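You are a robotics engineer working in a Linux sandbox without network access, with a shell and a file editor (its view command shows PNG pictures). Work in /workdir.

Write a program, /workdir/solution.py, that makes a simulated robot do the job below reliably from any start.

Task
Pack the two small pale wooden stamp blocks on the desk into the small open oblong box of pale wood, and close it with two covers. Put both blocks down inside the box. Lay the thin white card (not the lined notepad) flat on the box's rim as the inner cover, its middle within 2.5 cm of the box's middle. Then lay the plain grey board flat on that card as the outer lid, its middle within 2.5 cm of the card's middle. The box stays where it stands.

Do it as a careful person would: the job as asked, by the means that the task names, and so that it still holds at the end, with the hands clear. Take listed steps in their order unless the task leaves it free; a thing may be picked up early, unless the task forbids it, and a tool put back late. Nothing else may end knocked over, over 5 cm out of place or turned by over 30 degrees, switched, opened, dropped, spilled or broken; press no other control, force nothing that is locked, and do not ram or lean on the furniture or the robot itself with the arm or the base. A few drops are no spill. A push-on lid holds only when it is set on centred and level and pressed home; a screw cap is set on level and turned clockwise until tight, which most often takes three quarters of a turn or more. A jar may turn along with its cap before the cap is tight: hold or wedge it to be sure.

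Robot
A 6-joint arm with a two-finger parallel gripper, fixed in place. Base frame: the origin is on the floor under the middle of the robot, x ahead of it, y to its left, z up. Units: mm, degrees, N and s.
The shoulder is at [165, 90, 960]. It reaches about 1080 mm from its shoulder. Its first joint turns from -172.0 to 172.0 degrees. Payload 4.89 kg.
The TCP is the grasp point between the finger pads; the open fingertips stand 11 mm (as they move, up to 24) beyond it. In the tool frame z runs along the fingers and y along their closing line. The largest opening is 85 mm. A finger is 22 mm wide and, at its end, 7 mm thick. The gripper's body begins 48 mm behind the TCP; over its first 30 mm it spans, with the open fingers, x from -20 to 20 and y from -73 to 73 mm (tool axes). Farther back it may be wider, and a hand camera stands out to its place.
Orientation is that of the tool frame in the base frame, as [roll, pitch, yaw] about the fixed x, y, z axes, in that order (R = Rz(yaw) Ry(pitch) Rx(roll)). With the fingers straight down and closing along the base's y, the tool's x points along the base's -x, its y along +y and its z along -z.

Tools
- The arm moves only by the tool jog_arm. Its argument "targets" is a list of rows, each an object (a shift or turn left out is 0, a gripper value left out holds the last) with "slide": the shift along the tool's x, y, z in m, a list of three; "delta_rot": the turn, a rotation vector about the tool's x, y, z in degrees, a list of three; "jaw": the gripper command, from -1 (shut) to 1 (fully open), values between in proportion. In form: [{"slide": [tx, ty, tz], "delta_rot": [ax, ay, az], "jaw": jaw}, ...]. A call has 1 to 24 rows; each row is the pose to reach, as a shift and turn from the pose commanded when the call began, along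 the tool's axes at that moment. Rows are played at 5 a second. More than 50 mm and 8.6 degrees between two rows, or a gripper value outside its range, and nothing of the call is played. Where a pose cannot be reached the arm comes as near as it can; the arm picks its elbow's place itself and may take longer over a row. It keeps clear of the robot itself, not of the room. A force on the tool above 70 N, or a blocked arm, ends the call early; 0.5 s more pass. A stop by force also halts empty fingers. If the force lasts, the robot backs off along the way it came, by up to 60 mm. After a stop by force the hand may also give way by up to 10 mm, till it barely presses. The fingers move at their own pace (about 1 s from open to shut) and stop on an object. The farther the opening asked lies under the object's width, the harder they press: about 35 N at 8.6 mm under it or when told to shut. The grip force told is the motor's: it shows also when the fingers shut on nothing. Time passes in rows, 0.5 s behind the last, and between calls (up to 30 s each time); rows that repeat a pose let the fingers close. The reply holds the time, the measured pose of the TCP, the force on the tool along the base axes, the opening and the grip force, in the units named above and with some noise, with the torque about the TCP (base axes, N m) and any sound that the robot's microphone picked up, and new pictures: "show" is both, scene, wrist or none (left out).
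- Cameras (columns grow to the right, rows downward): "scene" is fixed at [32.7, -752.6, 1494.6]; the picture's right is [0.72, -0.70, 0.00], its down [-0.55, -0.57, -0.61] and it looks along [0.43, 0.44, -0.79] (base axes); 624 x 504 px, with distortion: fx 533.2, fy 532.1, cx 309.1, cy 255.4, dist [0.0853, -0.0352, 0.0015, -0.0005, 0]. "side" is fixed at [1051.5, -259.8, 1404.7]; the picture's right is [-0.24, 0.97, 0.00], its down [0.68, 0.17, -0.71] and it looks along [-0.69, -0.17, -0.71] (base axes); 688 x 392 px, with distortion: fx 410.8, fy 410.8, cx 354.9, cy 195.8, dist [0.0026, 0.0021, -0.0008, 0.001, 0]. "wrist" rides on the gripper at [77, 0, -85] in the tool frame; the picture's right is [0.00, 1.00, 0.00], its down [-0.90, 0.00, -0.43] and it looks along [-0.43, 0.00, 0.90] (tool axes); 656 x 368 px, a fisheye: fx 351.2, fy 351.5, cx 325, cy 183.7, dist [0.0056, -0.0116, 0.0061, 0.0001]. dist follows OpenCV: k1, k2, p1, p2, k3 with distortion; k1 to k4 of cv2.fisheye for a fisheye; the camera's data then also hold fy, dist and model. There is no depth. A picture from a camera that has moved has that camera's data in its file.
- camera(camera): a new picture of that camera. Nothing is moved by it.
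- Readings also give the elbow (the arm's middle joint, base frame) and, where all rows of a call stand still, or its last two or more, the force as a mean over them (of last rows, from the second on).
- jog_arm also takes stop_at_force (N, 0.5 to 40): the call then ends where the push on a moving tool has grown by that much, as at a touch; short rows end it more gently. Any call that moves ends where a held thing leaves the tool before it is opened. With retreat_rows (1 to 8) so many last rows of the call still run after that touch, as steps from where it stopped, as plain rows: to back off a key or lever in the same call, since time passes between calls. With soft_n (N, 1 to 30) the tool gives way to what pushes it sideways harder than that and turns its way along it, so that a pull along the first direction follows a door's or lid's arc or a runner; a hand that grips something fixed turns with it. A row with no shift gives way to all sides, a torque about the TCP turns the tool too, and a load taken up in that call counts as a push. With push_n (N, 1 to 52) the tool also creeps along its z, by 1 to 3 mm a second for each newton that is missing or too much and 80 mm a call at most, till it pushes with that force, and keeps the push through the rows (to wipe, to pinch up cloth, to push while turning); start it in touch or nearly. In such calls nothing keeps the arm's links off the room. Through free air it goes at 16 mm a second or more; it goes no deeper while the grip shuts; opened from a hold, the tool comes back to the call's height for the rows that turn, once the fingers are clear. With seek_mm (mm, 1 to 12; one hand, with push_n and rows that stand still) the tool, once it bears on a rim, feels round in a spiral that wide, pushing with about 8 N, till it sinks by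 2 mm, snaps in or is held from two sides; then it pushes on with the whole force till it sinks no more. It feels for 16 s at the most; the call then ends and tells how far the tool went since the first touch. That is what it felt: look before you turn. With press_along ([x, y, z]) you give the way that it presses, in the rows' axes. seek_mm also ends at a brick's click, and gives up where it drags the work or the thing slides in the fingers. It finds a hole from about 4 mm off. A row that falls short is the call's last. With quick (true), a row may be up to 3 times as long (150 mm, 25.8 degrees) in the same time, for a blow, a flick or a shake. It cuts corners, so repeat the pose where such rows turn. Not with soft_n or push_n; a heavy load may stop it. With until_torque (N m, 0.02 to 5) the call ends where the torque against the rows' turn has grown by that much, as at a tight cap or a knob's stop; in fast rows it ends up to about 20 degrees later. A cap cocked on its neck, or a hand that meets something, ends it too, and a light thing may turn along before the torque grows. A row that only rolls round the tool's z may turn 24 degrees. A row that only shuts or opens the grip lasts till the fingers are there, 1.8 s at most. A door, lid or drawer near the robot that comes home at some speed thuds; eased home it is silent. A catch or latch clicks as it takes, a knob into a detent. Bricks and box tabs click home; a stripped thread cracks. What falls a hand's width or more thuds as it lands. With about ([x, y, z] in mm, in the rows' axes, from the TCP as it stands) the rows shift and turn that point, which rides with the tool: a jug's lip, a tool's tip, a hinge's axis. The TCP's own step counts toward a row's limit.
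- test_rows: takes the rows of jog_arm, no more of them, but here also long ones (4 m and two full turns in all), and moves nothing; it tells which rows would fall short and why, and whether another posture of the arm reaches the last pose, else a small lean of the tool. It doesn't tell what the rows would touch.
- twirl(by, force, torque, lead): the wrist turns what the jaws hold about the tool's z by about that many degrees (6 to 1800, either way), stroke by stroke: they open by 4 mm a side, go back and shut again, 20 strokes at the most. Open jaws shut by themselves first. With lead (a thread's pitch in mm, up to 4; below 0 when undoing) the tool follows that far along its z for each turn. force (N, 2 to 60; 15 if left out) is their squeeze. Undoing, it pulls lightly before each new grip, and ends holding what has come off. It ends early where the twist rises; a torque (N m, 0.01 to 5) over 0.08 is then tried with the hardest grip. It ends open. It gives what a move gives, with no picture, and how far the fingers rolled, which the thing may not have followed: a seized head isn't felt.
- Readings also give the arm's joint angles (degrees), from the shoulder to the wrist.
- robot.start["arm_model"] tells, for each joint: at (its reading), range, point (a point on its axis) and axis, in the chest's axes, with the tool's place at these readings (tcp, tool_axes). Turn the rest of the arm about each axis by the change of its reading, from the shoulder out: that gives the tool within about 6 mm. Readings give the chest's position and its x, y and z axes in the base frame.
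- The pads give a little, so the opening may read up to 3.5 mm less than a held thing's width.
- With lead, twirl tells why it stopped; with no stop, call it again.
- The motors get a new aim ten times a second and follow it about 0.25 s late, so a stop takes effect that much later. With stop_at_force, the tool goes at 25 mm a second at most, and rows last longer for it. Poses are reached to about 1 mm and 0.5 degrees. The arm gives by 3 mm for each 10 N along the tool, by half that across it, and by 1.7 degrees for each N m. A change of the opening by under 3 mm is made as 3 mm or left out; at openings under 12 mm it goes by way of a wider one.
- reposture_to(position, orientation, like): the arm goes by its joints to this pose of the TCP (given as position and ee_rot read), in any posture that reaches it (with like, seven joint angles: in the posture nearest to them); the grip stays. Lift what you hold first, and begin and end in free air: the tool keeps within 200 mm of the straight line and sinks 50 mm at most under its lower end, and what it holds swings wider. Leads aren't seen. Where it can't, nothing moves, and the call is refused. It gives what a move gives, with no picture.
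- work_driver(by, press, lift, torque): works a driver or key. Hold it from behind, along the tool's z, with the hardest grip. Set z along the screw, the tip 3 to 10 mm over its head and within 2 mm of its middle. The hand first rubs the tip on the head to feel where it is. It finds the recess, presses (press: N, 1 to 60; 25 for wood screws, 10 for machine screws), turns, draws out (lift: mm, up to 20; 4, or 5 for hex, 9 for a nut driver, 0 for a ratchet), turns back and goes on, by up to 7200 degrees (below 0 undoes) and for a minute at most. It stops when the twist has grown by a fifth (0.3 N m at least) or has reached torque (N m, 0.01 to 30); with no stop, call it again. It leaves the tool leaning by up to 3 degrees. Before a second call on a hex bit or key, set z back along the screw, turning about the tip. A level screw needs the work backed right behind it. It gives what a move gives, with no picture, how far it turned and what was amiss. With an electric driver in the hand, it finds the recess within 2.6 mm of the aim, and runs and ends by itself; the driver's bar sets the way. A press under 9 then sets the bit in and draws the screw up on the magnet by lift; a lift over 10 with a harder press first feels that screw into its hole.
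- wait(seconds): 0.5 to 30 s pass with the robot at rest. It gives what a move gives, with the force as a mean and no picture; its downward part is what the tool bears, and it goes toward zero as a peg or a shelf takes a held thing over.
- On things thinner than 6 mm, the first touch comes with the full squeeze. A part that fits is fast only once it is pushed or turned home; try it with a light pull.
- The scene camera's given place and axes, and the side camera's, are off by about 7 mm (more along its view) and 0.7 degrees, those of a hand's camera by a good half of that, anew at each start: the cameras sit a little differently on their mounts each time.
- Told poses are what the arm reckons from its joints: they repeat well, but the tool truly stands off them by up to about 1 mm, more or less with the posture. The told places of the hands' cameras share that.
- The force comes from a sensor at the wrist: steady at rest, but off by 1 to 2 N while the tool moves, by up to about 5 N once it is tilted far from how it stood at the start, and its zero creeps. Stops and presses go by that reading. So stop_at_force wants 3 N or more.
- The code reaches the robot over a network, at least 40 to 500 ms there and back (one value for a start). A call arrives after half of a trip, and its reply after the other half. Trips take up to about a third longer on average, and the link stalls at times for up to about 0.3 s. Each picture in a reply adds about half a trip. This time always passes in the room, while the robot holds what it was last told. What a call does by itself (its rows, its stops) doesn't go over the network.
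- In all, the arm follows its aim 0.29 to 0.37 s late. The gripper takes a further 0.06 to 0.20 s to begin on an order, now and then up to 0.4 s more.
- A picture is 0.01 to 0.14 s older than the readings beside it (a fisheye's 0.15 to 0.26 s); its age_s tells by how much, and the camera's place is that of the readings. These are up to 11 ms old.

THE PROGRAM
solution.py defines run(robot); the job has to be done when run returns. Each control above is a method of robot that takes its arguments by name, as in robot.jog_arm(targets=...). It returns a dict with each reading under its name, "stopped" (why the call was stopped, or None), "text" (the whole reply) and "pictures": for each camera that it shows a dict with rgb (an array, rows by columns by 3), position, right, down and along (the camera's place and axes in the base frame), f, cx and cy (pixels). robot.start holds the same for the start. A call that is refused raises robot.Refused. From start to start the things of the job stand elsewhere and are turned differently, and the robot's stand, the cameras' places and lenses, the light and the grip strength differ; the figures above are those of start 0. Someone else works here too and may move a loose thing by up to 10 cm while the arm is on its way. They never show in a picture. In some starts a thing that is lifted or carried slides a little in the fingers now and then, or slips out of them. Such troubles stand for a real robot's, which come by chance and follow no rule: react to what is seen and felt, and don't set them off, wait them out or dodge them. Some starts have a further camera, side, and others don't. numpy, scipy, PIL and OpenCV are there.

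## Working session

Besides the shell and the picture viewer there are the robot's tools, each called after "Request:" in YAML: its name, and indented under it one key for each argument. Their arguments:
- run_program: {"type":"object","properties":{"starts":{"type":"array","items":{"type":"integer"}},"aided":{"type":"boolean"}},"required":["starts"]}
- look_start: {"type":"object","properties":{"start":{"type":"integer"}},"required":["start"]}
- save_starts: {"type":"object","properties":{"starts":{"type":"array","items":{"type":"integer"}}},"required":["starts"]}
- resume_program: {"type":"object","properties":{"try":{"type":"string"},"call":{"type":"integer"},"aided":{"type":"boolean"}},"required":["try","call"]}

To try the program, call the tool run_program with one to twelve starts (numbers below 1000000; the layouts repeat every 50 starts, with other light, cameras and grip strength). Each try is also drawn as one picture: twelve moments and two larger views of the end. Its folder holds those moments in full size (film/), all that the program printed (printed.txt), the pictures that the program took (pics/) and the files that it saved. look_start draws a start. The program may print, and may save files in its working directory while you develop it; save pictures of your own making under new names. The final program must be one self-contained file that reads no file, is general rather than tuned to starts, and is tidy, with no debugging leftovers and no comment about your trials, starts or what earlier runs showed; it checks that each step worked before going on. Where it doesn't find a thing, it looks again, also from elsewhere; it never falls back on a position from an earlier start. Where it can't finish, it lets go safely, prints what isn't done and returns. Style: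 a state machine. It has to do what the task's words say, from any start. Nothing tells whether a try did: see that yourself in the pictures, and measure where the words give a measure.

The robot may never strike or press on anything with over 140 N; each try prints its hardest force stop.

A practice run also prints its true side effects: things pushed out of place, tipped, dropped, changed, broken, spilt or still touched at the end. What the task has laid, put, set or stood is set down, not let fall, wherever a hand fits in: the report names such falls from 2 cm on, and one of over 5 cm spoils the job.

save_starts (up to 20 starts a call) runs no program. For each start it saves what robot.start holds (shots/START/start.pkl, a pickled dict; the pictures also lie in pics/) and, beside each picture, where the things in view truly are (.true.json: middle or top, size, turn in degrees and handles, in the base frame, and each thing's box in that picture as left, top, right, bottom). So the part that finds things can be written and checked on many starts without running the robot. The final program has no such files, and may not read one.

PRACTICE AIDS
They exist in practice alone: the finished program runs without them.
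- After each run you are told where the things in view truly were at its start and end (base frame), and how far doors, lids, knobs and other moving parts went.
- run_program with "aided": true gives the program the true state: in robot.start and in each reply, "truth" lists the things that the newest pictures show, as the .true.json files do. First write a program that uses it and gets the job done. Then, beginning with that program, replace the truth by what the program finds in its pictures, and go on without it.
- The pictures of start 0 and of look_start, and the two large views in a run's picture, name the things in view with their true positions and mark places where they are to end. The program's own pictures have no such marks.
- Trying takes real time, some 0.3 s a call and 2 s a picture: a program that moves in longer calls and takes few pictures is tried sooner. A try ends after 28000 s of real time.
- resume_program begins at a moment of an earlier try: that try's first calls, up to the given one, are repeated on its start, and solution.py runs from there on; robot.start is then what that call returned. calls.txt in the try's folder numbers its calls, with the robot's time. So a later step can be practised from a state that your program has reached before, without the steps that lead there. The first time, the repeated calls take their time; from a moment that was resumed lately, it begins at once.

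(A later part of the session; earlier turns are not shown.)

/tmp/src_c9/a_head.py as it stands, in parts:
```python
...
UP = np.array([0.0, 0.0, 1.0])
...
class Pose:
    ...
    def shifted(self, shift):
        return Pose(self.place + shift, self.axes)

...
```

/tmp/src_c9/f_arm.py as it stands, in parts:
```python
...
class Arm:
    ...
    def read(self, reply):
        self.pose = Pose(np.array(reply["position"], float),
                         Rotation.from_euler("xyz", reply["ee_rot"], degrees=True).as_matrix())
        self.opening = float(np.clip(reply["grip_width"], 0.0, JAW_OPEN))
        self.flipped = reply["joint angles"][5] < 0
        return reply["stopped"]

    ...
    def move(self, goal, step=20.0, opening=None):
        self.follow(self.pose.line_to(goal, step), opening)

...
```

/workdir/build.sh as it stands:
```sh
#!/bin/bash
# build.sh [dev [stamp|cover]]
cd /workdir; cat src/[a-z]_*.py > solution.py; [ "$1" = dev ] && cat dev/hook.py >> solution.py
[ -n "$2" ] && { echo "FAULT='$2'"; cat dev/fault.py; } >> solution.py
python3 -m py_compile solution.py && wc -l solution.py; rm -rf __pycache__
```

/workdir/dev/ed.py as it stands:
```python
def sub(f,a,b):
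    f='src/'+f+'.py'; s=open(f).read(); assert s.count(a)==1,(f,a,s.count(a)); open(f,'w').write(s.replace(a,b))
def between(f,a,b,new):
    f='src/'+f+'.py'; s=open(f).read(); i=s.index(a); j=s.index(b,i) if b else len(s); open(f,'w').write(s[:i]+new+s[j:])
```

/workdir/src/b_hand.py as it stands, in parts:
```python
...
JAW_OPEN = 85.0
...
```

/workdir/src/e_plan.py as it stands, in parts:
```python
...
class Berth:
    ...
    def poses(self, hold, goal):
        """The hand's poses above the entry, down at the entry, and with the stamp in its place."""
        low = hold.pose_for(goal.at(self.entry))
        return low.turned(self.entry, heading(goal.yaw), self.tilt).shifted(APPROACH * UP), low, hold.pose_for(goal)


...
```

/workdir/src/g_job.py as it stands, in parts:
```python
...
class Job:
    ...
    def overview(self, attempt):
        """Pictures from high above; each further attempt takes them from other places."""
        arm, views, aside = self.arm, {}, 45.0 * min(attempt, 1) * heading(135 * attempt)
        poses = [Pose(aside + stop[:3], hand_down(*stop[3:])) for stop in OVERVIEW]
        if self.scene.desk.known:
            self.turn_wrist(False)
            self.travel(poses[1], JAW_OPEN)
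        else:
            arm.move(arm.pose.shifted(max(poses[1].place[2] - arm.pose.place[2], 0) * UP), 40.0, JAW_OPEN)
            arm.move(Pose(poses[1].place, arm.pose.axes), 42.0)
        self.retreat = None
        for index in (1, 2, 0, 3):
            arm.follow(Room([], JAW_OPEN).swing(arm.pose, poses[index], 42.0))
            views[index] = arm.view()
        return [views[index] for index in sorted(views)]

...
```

```bash
cd /workdir; export OMP_NUM_THREADS=1; python3 - <<'E'
exec(open('dev/ed.py').read())
sub('g_job','''            arm.move(arm.pose.shifted(max(poses[1].place[2] - arm.pose.place[2], 0) * UP), 40.0, JAW_OPEN)
''','''            steeply_up = (poses[1].place - arm.pose.place) * [0.1, 0.1, 1.0]
            arm.move(arm.pose.shifted(steeply_up), 40.0, JAW_OPEN)
''')
E
./build.sh; python3 dev/lint.py; timeout 550 python3 dev/fake.py 'list(range(0,40))+list(range(700,760))' 0.04
```

```text
1805 solution.py
once: ['numpy', 'map_desk', 'survey', 'check_box', 'make_room', 'take_stamp', 'put_stamp', 'slide_cover', 'take_cover', 'lay_cover', 'check_cover', 'retake_cover', 'recover']
long [] trailing []
[]
725 FAIL drop@put_stamp !take_stamp:the hand cannot get at a stamp x8 stop@survey stop@take_stamp | states 47 9s Not done: second stamp in the box, card on the box, board on the card.
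99 of 100
```

Request:
run_program:
  starts: [189,153,119,120,123,124,126,127,128,129]

```text
start 189: the program ran to its end; ended at 383 s after 145 calls; force stops 0; side effects: none; picture: runs/026_start189/film.png
truly, at the start (base frame, mm): wooden stamp middle [533.0, -602.0, 746.0], turned -84.0 degrees; wooden box middle [642.0, -512.0, 760.0], turned 5.0 degrees; wooden stamp middle [474.0, -621.0, 746.0], turned -95.0 degrees; insert card middle [356.0, -598.0, 735.0], turned 0.0 degrees; cane desk top top [100.0, -745.0, 735.0], turned 0.0 degrees; cover board middle [82.0, -491.0, 737.0], turned 0.0 degrees; desk lamp shade middle [686.0, -644.0, 923.0], turned to -0.0 degrees (shut 0.0, open 50.0)
truly, at the end (base frame, mm): wooden stamp middle [624.0, -514.0, 751.0], turned -85.0 degrees; wooden box middle [642.0, -512.0, 760.0], turned 5.0 degrees; wooden stamp middle [681.0, -508.0, 751.0], turned -84.0 degrees; insert card middle [641.0, -507.0, 785.0], turned 5.0 degrees; cane desk top top [100.0, -745.0, 735.0], turned 0.0 degrees; cover board middle [641.0, -504.0, 788.0], turned 5.0 degrees; desk lamp shade middle [686.0, -644.0, 923.0], turned to -0.0 degrees (shut 0.0, open 50.0)
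truly, parts that move: desk lamp shade turns from 0 (shut) to 50 (open) degrees: -0 at the start, -0 to -0 on the way, -0 at the end; desk lamp button slides from 0 (shut) to 2 (open) mm: -0 at the start, -0 to -0 on the way, -0 at the end; keyboard delete key slides from 0 (shut) to 2 (open) mm: -0 at the start, -0 to -0 on the way, -0 at the end; keyboard dash key slides from 0 (shut) to 2 (open) mm: -0 at the start, -0 to -0 on the way, -0 at the end; keyboard enter key slides from 0 (shut) to 2 (open) mm: -0 at the start, -0 to -0 on the way, -0 at the end; keyboard zero key slides from 0 (shut) to 2 (open) mm: -0 at the start, -0 to -0 on the way, -0 at the end; keyboard p key slides from 0 (shut) to 2 (open) mm: -0 at the start, -0 to -0 on the way, -0 at the end; keyboard nine key slides from 0 (shut) to 2 (open) mm: -0 at the start, -0 to -0 on the way, -0 at the end
Done.

start 153: the program ran to its end; ended at 355 s after 137 calls; force stops 0; side effects: none; picture: runs/026_start153/film.png
truly, at the start (base frame, mm): wooden stamp middle [680.0, -604.0, 746.0], turned 143.0 degrees; wooden box middle [733.0, -498.0, 760.0], turned 5.0 degrees; wooden stamp middle [420.0, -607.0, 746.0], turned 150.0 degrees; insert card middle [502.0, -468.0, 735.0], turned 0.0 degrees; cane desk top top [150.0, -745.0, 735.0], turned 0.0 degrees; cover board middle [255.0, -498.0, 737.0], turned 0.0 degrees; file folder middle [17.0, -598.0, 987.0], turned -2.0 degrees; file folder middle [3.0, -599.0, 984.0], turned -3.0 degrees; spiral notebook middle [-14.0, -603.0, 977.0], turned -3.0 degrees; sketchbook middle [-30.0, -609.0, 962.0], turned -3.0 degrees; journal middle [-46.0, -609.0, 962.0], turned -3.0 degrees; planner middle [-72.0, -607.0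, 959.0], turned -3.0 degrees; book middle [-96.0, -621.0, 942.0], turned -3.0 degrees; file folder middle [-145.0, -588.0, 987.0], turned -3.0 degrees; book middle [-120.0, -620.0, 944.0], turned -3.0 degrees; spiral notebook middle [-175.0, -587.0, 973.0], turned -3.0 degrees
truly, at the end (base frame, mm): wooden stamp middle [752.0, -496.0, 751.0], turned 95.0 degrees; wooden box middle [733.0, -498.0, 760.0], turned 5.0 degrees; wooden stamp middle [694.0, -503.0, 751.0], turned 94.0 degrees; insert card middle [732.0, -491.0, 785.0], turned 5.0 degrees; cane desk top top [150.0, -745.0, 735.0], turned 0.0 degrees; cover board middle [731.0, -488.0, 788.0], turned 5.0 degrees; desk lamp shade middle [736.0, -644.0, 923.0], turned to -0.0 degrees (shut 0.0, open 50.0)
truly, parts that move: desk lamp shade turns from 0 (shut) to 50 (open) degrees: -0 at the start, -0 to -0 on the way, -0 at the end; desk lamp button slides from 0 (shut) to 2 (open) mm: -0 at the start, -0 to -0 on the way, -0 at the end; keyboard delete key slides from 0 (shut) to 2 (open) mm: -0 at the start, -0 to -0 on the way, -0 at the end; keyboard dash key slides from 0 (shut) to 2 (open) mm: -0 at the start, -0 to -0 on the way, -0 at the end; keyboard zero key slides from 0 (shut) to 2 (open) mm: -0 at the start, -0 to -0 on the way, -0 at the end; keyboard enter key slides from 0 (shut) to 2 (open) mm: -0 at the start, -0 to -0 on the way, -0 at the end; keyboard p key slides from 0 (shut) to 2 (open) mm: -0 at the start, -0 to -0 on the way, -0 at the end; keyboard nine key slides from 0 (shut) to 2 (open) mm: -0 at the start, -0 to -0 on the way, -0 at the end
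Done.

start 119: the program ran to its end; ended at 338 s after 128 calls; force stops 0; side effects: none; picture: runs/026_start119/film.png
truly, at the start (base frame, mm): wooden stamp middle [597.0, -481.0, 746.0], turned 89.0 degrees; wooden box middle [751.0, -466.0, 760.0], turned 5.0 degrees; wooden stamp middle [270.0, -606.0, 746.0], turned 98.0 degrees; insert card middle [463.0, -445.0, 735.0], turned 0.0 degrees; cane desk top top [100.0, -695.0, 735.0], turned 0.0 degrees; cover board middle [251.0, -443.0, 737.0], turned 0.0 degrees; file folder middle [-32.0, -544.0, 987.0], turned -3.0 degrees; spiral notebook middle [-64.0, -553.0, 977.0], turned -3.0 degrees; journal middle [-96.0, -559.0, 962.0], turned -3.0 degrees; planner middle [-122.0, -557.0, 959.0], turned -3.0 degrees; pen box middle [-88.0, -728.0, 835.0], turned -52.0 degrees; book middle [-170.0, -570.0, 944.0], turned -3.0 degrees; keyboard zero key middle [181.0, -840.0, 754.0], slid to -0.0 (shut 0.0, open 2.0); keyboard delete key middle [226.0, -839.0, 754.0], slid to -0.0 (shut 0.0, open 2.0); keyboard nine key middle [157.0, -840.0, 754.0], slid to -0.0 (shut 0.0, open 2.0); keyboard eight key middle [134.0, -840.0, 754.0], slid to -0.0 (shut 0.0, open 2.0)
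truly, at the end (base frame, mm): wooden stamp middle [768.0, -464.0, 751.0], turned 95.0 degrees; wooden box middle [751.0, -466.0, 760.0], turned 5.0 degrees; wooden stamp middle [711.0, -468.0, 751.0], turned 94.0 degrees; insert card middle [749.0, -460.0, 785.0], turned 5.0 degrees; cane desk top top [100.0, -695.0, 735.0], turned 0.0 degrees; cover board middle [749.0, -456.0, 788.0], turned 9.0 degrees; desk lamp shade middle [686.0, -594.0, 923.0], turned to -0.0 degrees (shut 0.0, open 50.0)
truly, parts that move: keyboard zero key slides from 0 (shut) to 2 (open) mm: -0 at the start, -0 to -0 on the way, -0 at the end; keyboard delete key slides from 0 (shut) to 2 (open) mm: -0 at the start, -0 to -0 on the way, -0 at the end; keyboard nine key slides from 0 (shut) to 2 (open) mm: -0 at the start, -0 to -0 on the way, -0 at the end; keyboard eight key slides from 0 (shut) to 2 (open) mm: -0 at the start, -0 to -0 on the way, -0 at the end; desk lamp shade turns from 0 (shut) to 50 (open) degrees: -0 at the start, -0 to -0 on the way, -0 at the end; desk lamp button slides from 0 (shut) to 2 (open) mm: -0 at the start, -0 to -0 on the way, -0 at the end; keyboard dash key slides from 0 (shut) to 2 (open) mm: -0 at the start, -0 to -0 on the way, -0 at the end; keyboard enter key slides from 0 (shut) to 2 (open) mm: -0 at the start, -0 to -0 on the way, -0 at the end
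Done.

start 120: the program ran to its end; ended at 352 s after 141 calls; force stops 0; side effects: none; picture: runs/026_start120/film.png
truly, at the start (base frame, mm): wooden stamp middle [526.0, -685.0, 746.0], turned 158.0 degrees; wooden box middle [610.0, -563.0, 760.0], turned 5.0 degrees; wooden stamp middle [224.0, -652.0, 746.0], turned 154.0 degrees; insert card middle [422.0, -515.0, 735.0], turned 0.0 degrees; cane desk top top [50.0, -795.0, 735.0], turned 0.0 degrees; cover board middle [69.0, -617.0, 737.0], turned 0.0 degrees
truly, at the end (base frame, mm): wooden stamp middle [588.0, -565.0, 751.0], turned 95.0 degrees; wooden box middle [610.0, -563.0, 760.0], turned 5.0 degrees; wooden stamp middle [648.0, -560.0, 751.0], turned 96.0 degrees; insert card middle [610.0, -558.0, 785.0], turned 5.0 degrees; cane desk top top [50.0, -795.0, 735.0], turned 0.0 degrees; cover board middle [608.0, -554.0, 788.0], turned 4.0 degrees; desk lamp shade middle [636.0, -694.0, 923.0], turned to -0.0 degrees (shut 0.0, open 50.0)
truly, parts that move: desk lamp shade turns from 0 (shut) to 50 (open) degrees: -0 at the start, -0 to -0 on the way, -0 at the end; desk lamp button slides from 0 (shut) to 2 (open) mm: -0 at the start, -0 to -0 on the way, -0 at the end; keyboard delete key slides from 0 (shut) to 2 (open) mm: -0 at the start, -0 to -0 on the way, -0 at the end; keyboard dash key slides from 0 (shut) to 2 (open) mm: -0 at the start, -0 to -0 on the way, -0 at the end; keyboard zero key slides from 0 (shut) to 2 (open) mm: -0 at the start, -0 to -0 on the way, -0 at the end; keyboard enter key slides from 0 (shut) to 2 (open) mm: -0 at the start, -0 to -0 on the way, -0 at the end; keyboard p key slides from 0 (shut) to 2 (open) mm: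 -0 at the start, -0 to -0 on the way, -0 at the end; keyboard nine key slides from 0 (shut) to 2 (open) mm: -0 at the start, -0 to -0 on the way, -0 at the end
Done.

start 123: the program ran to its end; ended at 366 s after 142 calls; force stops 0; side effects: none; picture: runs/026_start123/film.png
truly, at the start (base frame, mm): wooden stamp middle [326.0, -639.0, 746.0], turned 148.0 degrees; wooden box middle [728.0, -569.0, 760.0], turned 5.0 degrees; wooden stamp middle [598.0, -605.0, 746.0], turned 97.0 degrees; insert card middle [432.0, -645.0, 735.0], turned 0.0 degrees; cane desk top top [100.0, -795.0, 735.0], turned 0.0 degrees; cover board middle [247.0, -519.0, 737.0], turned 0.0 degrees; file folder middle [-32.0, -644.0, 987.0], turned -3.0 degrees; file folder middle [-48.0, -649.0, 984.0], turned -3.0 degrees; spiral notebook middle [-64.0, -653.0, 977.0], turned -3.0 degrees; sketchbook middle [-80.0, -659.0, 962.0], turned -3.0 degrees; journal middle [-96.0, -659.0, 962.0], turned -3.0 degrees; planner middle [-122.0, -657.0, 959.0], turned -3.0 degrees; book middle [-146.0, -671.0, 942.0], turned -3.0 degrees; acrylic file sorter middle [-165.0, -635.0, 862.0], turned -3.0 degrees; file folder middle [-195.0, -638.0, 987.0], turned -3.0 degrees; book middle [-170.0, -670.0, 944.0], turned -3.0 degrees
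truly, at the end (base frame, mm): wooden stamp middle [690.0, -571.0, 751.0], turned 94.0 degrees; wooden box middle [728.0, -569.0, 760.0], turned 5.0 degrees; wooden stamp middle [752.0, -566.0, 751.0], turned 95.0 degrees; insert card middle [727.0, -564.0, 785.0], turned 5.0 degrees; cane desk top top [100.0, -795.0, 735.0], turned 0.0 degrees; cover board middle [727.0, -560.0, 788.0], turned 5.0 degrees; desk lamp shade middle [686.0, -694.0, 923.0], turned to -0.0 degrees (shut 0.0, open 50.0)
truly, parts that move: desk lamp shade turns from 0 (shut) to 50 (open) degrees: -0 at the start, -0 to -0 on the way, -0 at the end; desk lamp button slides from 0 (shut) to 2 (open) mm: -0 at the start, -0 to -0 on the way, -0 at the end; keyboard delete key slides from 0 (shut) to 2 (open) mm: -0 at the start, -0 to -0 on the way, -0 at the end; keyboard zero key slides from 0 (shut) to 2 (open) mm: -0 at the start, -0 to -0 on the way, -0 at the end; keyboard dash key slides from 0 (shut) to 2 (open) mm: -0 at the start, -0 to -0 on the way, -0 at the end; keyboard nine key slides from 0 (shut) to 2 (open) mm: -0 at the start, -0 to -0 on the way, -0 at the end; keyboard p key slides from 0 (shut) to 2 (open) mm: -0 at the start, -0 to -0 on the way, -0 at the end; keyboard enter key slides from 0 (shut) to 2 (open) mm: -0 at the start, -0 to -0 on the way, -0 at the end
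Done.

start 124: the program ran to its end; ended at 313 s after 124 calls; force stops 0; side effects: none; picture: runs/026_start124/film.png
truly, at the start (base frame, mm): wooden stamp middle [377.0, -485.0, 746.0], turned -81.0 degrees; wooden box middle [712.0, -462.0, 760.0], turned 5.0 degrees; wooden stamp middle [405.0, -568.0, 746.0], turned 165.0 degrees; insert card middle [522.0, -423.0, 735.0], turned 0.0 degrees; cane desk top top [100.0, -695.0, 735.0], turned 0.0 degrees; cover board middle [241.0, -478.0, 737.0], turned 0.0 degrees; file folder middle [-32.0, -544.0, 987.0], turned -3.0 degrees; file folder middle [-48.0, -549.0, 984.0], turned -3.0 degrees; spiral notebook middle [-64.0, -553.0, 977.0], turned -3.0 degrees; sketchbook middle [-80.0, -559.0, 962.0], turned -3.0 degrees; journal middle [-96.0, -559.0, 962.0], turned -3.0 degrees; planner middle [-122.0, -557.0, 959.0], turned -3.0 degrees
truly, at the end (base frame, mm): wooden stamp middle [675.0, -465.0, 751.0], turned -86.0 degrees; wooden box middle [712.0, -462.0, 760.0], turned 5.0 degrees; wooden stamp middle [733.0, -458.0, 751.0], turned 95.0 degrees; insert card middle [711.0, -456.0, 785.0], turned 5.0 degrees; cane desk top top [100.0, -695.0, 735.0], turned 0.0 degrees; cover board middle [712.0, -452.0, 788.0], turned 5.0 degrees; desk lamp shade middle [686.0, -594.0, 923.0], turned to -0.0 degrees (shut 0.0, open 50.0)
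truly, parts that move: desk lamp shade turns from 0 (shut) to 50 (open) degrees: -0 at the start, -0 to -0 on the way, -0 at the end; desk lamp button slides from 0 (shut) to 2 (open) mm: -0 at the start, -0 to -0 on the way, -0 at the end; keyboard delete key slides from 0 (shut) to 2 (open) mm: -0 at the start, -0 to -0 on the way, -0 at the end; keyboard dash key slides from 0 (shut) to 2 (open) mm: -0 at the start, -0 to -0 on the way, -0 at the end; keyboard zero key slides from 0 (shut) to 2 (open) mm: -0 at the start, -0 to -0 on the way, -0 at the end; keyboard enter key slides from 0 (shut) to 2 (open) mm: -0 at the start, -0 to -0 on the way, -0 at the end; keyboard p key slides from 0 (shut) to 2 (open) mm: -0 at the start, -0 to -0 on the way, -0 at the end; keyboard nine key slides from 0 (shut) to 2 (open) mm: -0 at the start, -0 to -0 on the way, -0 at the end
Done.

start 126: the program ran to its end; ended at 356 s after 134 calls; force stops 0; side effects: none; picture: runs/026_start126/film.png
truly, at the start (base frame, mm): wooden stamp middle [381.0, -655.0, 746.0], turned -44.0 degrees; wooden box middle [700.0, -505.0, 760.0], turned 5.0 degrees; wooden stamp middle [424.0, -446.0, 746.0], turned 54.0 degrees; insert card middle [522.0, -550.0, 735.0], turned 0.0 degrees; cane desk top top [150.0, -745.0, 735.0], turned 0.0 degrees; cover board middle [126.0, -561.0, 737.0], turned 0.0 degrees; file folder middle [18.0, -594.0, 987.0], turned -3.0 degrees; file folder middle [2.0, -599.0, 984.0], turned -3.0 degrees; spiral notebook middle [-14.0, -603.0, 977.0], turned -3.0 degrees; sketchbook middle [-30.0, -609.0, 962.0], turned -3.0 degrees; journal middle [-46.0, -609.0, 962.0], turned -3.0 degrees; planner middle [-72.0, -607.0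, 959.0], turned -3.0 degrees; book middle [-96.0, -621.0, 942.0], turned -3.0 degrees; file folder middle [-145.0, -588.0, 987.0], turned -3.0 degrees; book middle [-120.0, -620.0, 944.0], turned -3.0 degrees; spiral notebook middle [-175.0, -587.0, 973.0], turned -3.0 degrees
truly, at the end (base frame, mm): wooden stamp middle [681.0, -506.0, 751.0], turned -85.0 degrees; wooden box middle [700.0, -505.0, 760.0], turned 5.0 degrees; wooden stamp middle [738.0, -502.0, 751.0], turned 96.0 degrees; insert card middle [701.0, -500.0, 785.0], turned 5.0 degrees; cane desk top top [150.0, -745.0, 735.0], turned 0.0 degrees; cover board middle [701.0, -496.0, 788.0], turned 5.0 degrees; desk lamp shade middle [736.0, -644.0, 923.0], turned to -0.0 degrees (shut 0.0, open 50.0)
truly, parts that move: desk lamp shade turns from 0 (shut) to 50 (open) degrees: -0 at the start, -0 to -0 on the way, -0 at the end; keyboard delete key slides from 0 (shut) to 2 (open) mm: -0 at the start, -0 to -0 on the way, -0 at the end; keyboard zero key slides from 0 (shut) to 2 (open) mm: -0 at the start, -0 to -0 on the way, -0 at the end; keyboard dash key slides from 0 (shut) to 2 (open) mm: -0 at the start, -0 to -0 on the way, -0 at the end; keyboard nine key slides from 0 (shut) to 2 (open) mm: -0 at the start, -0 to -0 on the way, -0 at the end; keyboard p key slides from 0 (shut) to 2 (open) mm: -0 at the start, -0 to -0 on the way, -0 at the end; keyboard eight key slides from 0 (shut) to 2 (open) mm: -0 at the start, -0 to -0 on the way, -0 at the end; keyboard o key slides from 0 (shut) to 2 (open) mm: -0 at the start, -0 to -0 on the way, -0 at the end
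Done.

start 127: the program ran to its end; ended at 344 s after 142 calls; force stops 0; side effects: none; picture: runs/026_start127/film.png
truly, at the start (base frame, mm): wooden stamp middle [636.0, -543.0, 746.0], turned 11.0 degrees; wooden box middle [776.0, -528.0, 760.0], turned 5.0 degrees; wooden stamp middle [529.0, -580.0, 746.0], turned -165.0 degrees; insert card middle [389.0, -530.0, 735.0], turned 0.0 degrees; cane desk top top [100.0, -745.0, 735.0], turned 0.0 degrees; cover board middle [186.0, -499.0, 737.0], turned 0.0 degrees; file folder middle [-32.0, -594.0, 987.0], turned -3.0 degrees; file folder middle [-48.0, -599.0, 984.0], turned -3.0 degrees; spiral notebook middle [-64.0, -603.0, 977.0], turned -3.0 degrees; sketchbook middle [-80.0, -609.0, 962.0], turned -3.0 degrees; journal middle [-96.0, -609.0, 962.0], turned -3.0 degrees; planner middle [-122.0, -607.0, 959.0], turned -3.0 degrees; file folder middle [-195.0, -588.0, 987.0], turned -3.0 degrees; book middle [-170.0, -620.0, 944.0], turned -3.0 degrees; padded envelope middle [-210.0, -588.0, 984.0], turned -3.0 degrees; spiral notebook middle [-225.0, -587.0, 973.0], turned -3.0 degrees
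truly, at the end (base frame, mm): wooden stamp middle [795.0, -524.0, 751.0], turned -84.0 degrees; wooden box middle [776.0, -528.0, 760.0], turned 5.0 degrees; wooden stamp middle [738.0, -529.0, 751.0], turned 94.0 degrees; insert card middle [775.0, -522.0, 785.0], turned 5.0 degrees; cane desk top top [100.0, -745.0, 735.0], turned 0.0 degrees; cover board middle [776.0, -517.0, 788.0], turned 5.0 degrees; desk lamp shade middle [686.0, -644.0, 923.0], turned to -0.0 degrees (shut 0.0, open 50.0)
truly, parts that move: desk lamp shade turns from 0 (shut) to 50 (open) degrees: -0 at the start, -0 to -0 on the way, -0 at the end; desk lamp button slides from 0 (shut) to 2 (open) mm: -0 at the start, -0 to -0 on the way, -0 at the end; keyboard delete key slides from 0 (shut) to 2 (open) mm: -0 at the start, -0 to -0 on the way, -0 at the end; keyboard dash key slides from 0 (shut) to 2 (open) mm: -0 at the start, -0 to -0 on the way, -0 at the end; keyboard zero key slides from 0 (shut) to 2 (open) mm: -0 at the start, -0 to -0 on the way, -0 at the end; keyboard nine key slides from 0 (shut) to 2 (open) mm: -0 at the start, -0 to -0 on the way, -0 at the end; keyboard p key slides from 0 (shut) to 2 (open) mm: -0 at the start, -0 to -0 on the way, -0 at the end; keyboard enter key slides from 0 (shut) to 2 (open) mm: -0 at the start, -0 to -0 on the way, -0 at the end
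Done.

start 128: the program ran to its end; ended at 366 s after 133 calls; force stops 0; side effects: none; picture: runs/026_start128/film.png
truly, at the start (base frame, mm): wooden stamp middle [330.0, -660.0, 746.0], turned 60.0 degrees; wooden box middle [738.0, -553.0, 760.0], turned 5.0 degrees; wooden stamp middle [308.0, -551.0, 746.0], turned -76.0 degrees; insert card middle [562.0, -561.0, 735.0], turned 0.0 degrees; cane desk top top [100.0, -795.0, 735.0], turned 0.0 degrees; cover board middle [142.0, -618.0, 737.0], turned 0.0 degrees; file folder middle [-32.0, -644.0, 987.0], turned -3.0 degrees; file folder middle [-48.0, -649.0, 984.0], turned -3.0 degrees; spiral notebook middle [-64.0, -653.0, 977.0], turned -3.0 degrees; sketchbook middle [-80.0, -659.0, 962.0], turned -3.0 degrees; journal middle [-96.0, -659.0, 962.0], turned -3.0 degrees; planner middle [-122.0, -657.0, 959.0], turned -3.0 degrees; book middle [-170.0, -670.0, 944.0], turned -3.0 degrees; acrylic file sorter middle [-165.0, -635.0, 862.0], turned -3.0 degrees; file folder middle [-195.0, -638.0, 987.0], turned -3.0 degrees; small box middle [-111.0, -716.0, 758.0], turned -2.0 degrees
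truly, at the end (base frame, mm): wooden stamp middle [757.0, -551.0, 751.0], turned 95.0 degrees; wooden box middle [738.0, -553.0, 760.0], turned 5.0 degrees; wooden stamp middle [700.0, -557.0, 751.0], turned -86.0 degrees; insert card middle [738.0, -548.0, 785.0], turned 5.0 degrees; cane desk top top [100.0, -795.0, 735.0], turned 0.0 degrees; cover board middle [738.0, -547.0, 788.0], turned 5.0 degrees; desk lamp shade middle [686.0, -694.0, 923.0], turned to -0.0 degrees (shut 0.0, open 50.0)
truly, parts that move: desk lamp shade turns from 0 (shut) to 50 (open) degrees: -0 at the start, -0 to -0 on the way, -0 at the end; desk lamp button slides from 0 (shut) to 2 (open) mm: -0 at the start, -0 to -0 on the way, -0 at the end; keyboard delete key slides from 0 (shut) to 2 (open) mm: -0 at the start, -0 to -0 on the way, -0 at the end; keyboard zero key slides from 0 (shut) to 2 (open) mm: -0 at the start, -0 to -0 on the way, -0 at the end; keyboard dash key slides from 0 (shut) to 2 (open) mm: -0 at the start, -0 to -0 on the way, -0 at the end; keyboard nine key slides from 0 (shut) to 2 (open) mm: -0 at the start, -0 to -0 on the way, -0 at the end; keyboard p key slides from 0 (shut) to 2 (open) mm: -0 at the start, -0 to -0 on the way, -0 at the end; keyboard enter key slides from 0 (shut) to 2 (open) mm: -0 at the start, -0 to -0 on the way, -0 at the end
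Done.

start 129: the program ran to its end; ended at 496 s after 182 calls; force stops 0; side effects: none; picture: runs/026_start129/film.png
truly, at the start (base frame, mm): wooden stamp middle [331.0, -663.0, 746.0], turned 100.0 degrees; wooden box middle [788.0, -557.0, 760.0], turned 5.0 degrees; wooden stamp middle [595.0, -665.0, 746.0], turned 101.0 degrees; insert card middle [294.0, -502.0, 735.0], turned 0.0 degrees; cane desk top top [100.0, -795.0, 735.0], turned 0.0 degrees; cover board middle [147.0, -662.0, 737.0], turned 0.0 degrees; desk lamp shade middle [686.0, -694.0, 923.0], turned to -0.0 degrees (shut 0.0, open 50.0)
truly, at the end (base frame, mm): wooden stamp middle [748.0, -561.0, 751.0], turned 94.0 degrees; wooden box middle [788.0, -557.0, 760.0], turned 5.0 degrees; wooden stamp middle [805.0, -556.0, 751.0], turned -85.0 degrees; insert card middle [787.0, -554.0, 785.0], turned 5.0 degrees; cane desk top top [100.0, -795.0, 735.0], turned 0.0 degrees; cover board middle [786.0, -552.0, 788.0], turned 5.0 degrees; desk lamp shade middle [686.0, -694.0, 923.0], turned to -0.0 degrees (shut 0.0, open 50.0)
truly, parts that move: desk lamp shade turns from 0 (shut) to 50 (open) degrees: -0 at the start, -0 to -0 on the way, -0 at the end; desk lamp button slides from 0 (shut) to 2 (open) mm: -0 at the start, -0 to -0 on the way, -0 at the end; keyboard delete key slides from 0 (shut) to 2 (open) mm: -0 at the start, -0 to -0 on the way, -0 at the end; keyboard dash key slides from 0 (shut) to 2 (open) mm: -0 at the start, -0 to -0 on the way, -0 at the end; keyboard zero key slides from 0 (shut) to 2 (open) mm: -0 at the start, -0 to -0 on the way, -0 at the end; keyboard nine key slides from 0 (shut) to 2 (open) mm: -0 at the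 start, -0 to -0 on the way, -0 at the end; keyboard p key slides from 0 (shut) to 2 (open) mm: -0 at the start, -0 to -0 on the way, -0 at the end; keyboard enter key slides from 0 (shut) to 2 (open) mm: -0 at the start, -0 to -0 on the way, -0 at the end
PUT_STAMP: the box does not show in its place
Done.
```

```bash
cd /workdir; cat src/[a-z]_*.py | cmp - solution.py && echo "solution.py = final build"; cp solution.py /tmp/solution_026.py; ls runs/026_start129 runs/026_start129/pics | head -70; cat runs/026_start129/printed.txt; cut -c1-130 runs/026_start129/calls.txt | sed -n 55,100p
```

```text
solution.py = final build
runs/026_start129:
calls.txt
film
film.png
pics
printed.txt
solution.py

runs/026_start129/pics:
000_scene.json
000_scene.png
000_side.json
000_side.png
000_wrist.json
000_wrist.png
005_wrist.json
005_wrist.png
007_wrist.json
007_wrist.png
010_wrist.json
010_wrist.png
012_wrist.json
012_wrist.png
022_wrist.json
022_wrist.png
024_wrist.json
024_wrist.png
027_wrist.json
027_wrist.png
029_wrist.json
029_wrist.png
032_wrist.json
032_wrist.png
036_wrist.json
036_wrist.png
046_wrist.json
046_wrist.png
054_wrist.json
054_wrist.png
065_wrist.json
065_wrist.png
068_wrist.json
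068_wrist.png
071_wrist.json
071_wrist.png
086_wrist.json
086_wrist.png
089_wrist.json
089_wrist.png
098_wrist.json
098_wrist.png
110_wrist.json
110_wrist.png
112_wrist.json
112_wrist.png
115_wrist.json
115_wrist.png
117_wrist.json
117_wrist.png
119_wrist.json
119_wrist.png
122_wrist.json
122_wrist.png
124_wrist.json
124_wrist.png
127_wrist.json
127_wrist.png
135_wrist.json
135_wrist.png
143_wrist.json
PUT_STAMP: the box does not show in its place
Done.
55 148.2 s jog_arm
56 151.9 s jog_arm
57 153.8 s jog_arm
58 156.5 s jog_arm
59 158.8 s jog_arm
60 164.6 s jog_arm
61 166.7 s jog_arm
62 168.2 s jog_arm
63 171.5 s jog_arm
64 176.5 s jog_arm
65 176.9 s camera
66 179.2 s jog_arm
67 181.1 s jog_arm
68 181.4 s camera
69 182.9 s jog_arm
70 186.6 s jog_arm
71 188.5 s jog_arm
72 191.2 s jog_arm
73 197.3 s jog_arm
74 200.6 s jog_arm
75 200.9 s camera
76 202.4 s jog_arm
77 203.7 s jog_arm
78 209.9 s jog_arm
79 213.4 s jog_arm
80 217.9 s jog_arm
81 219.4 s jog_arm
82 223.3 s jog_arm
83 228.0 s jog_arm
84 229.3 s jog_arm
85 229.6 s camera
86 232.4 s jog_arm
87 232.8 s camera
88 235.4 s jog_arm
89 235.8 s camera
90 239.6 s jog_arm
91 240.0 s camera
92 243.2 s jog_arm
93 243.5 s camera
94 259.1 s jog_arm
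95 259.4 s camera
96 264.1 s jog_arm
97 264.5 s camera
98 266.8 s jog_arm
99 268.7 s jog_arm
100 269.0 s camera
```

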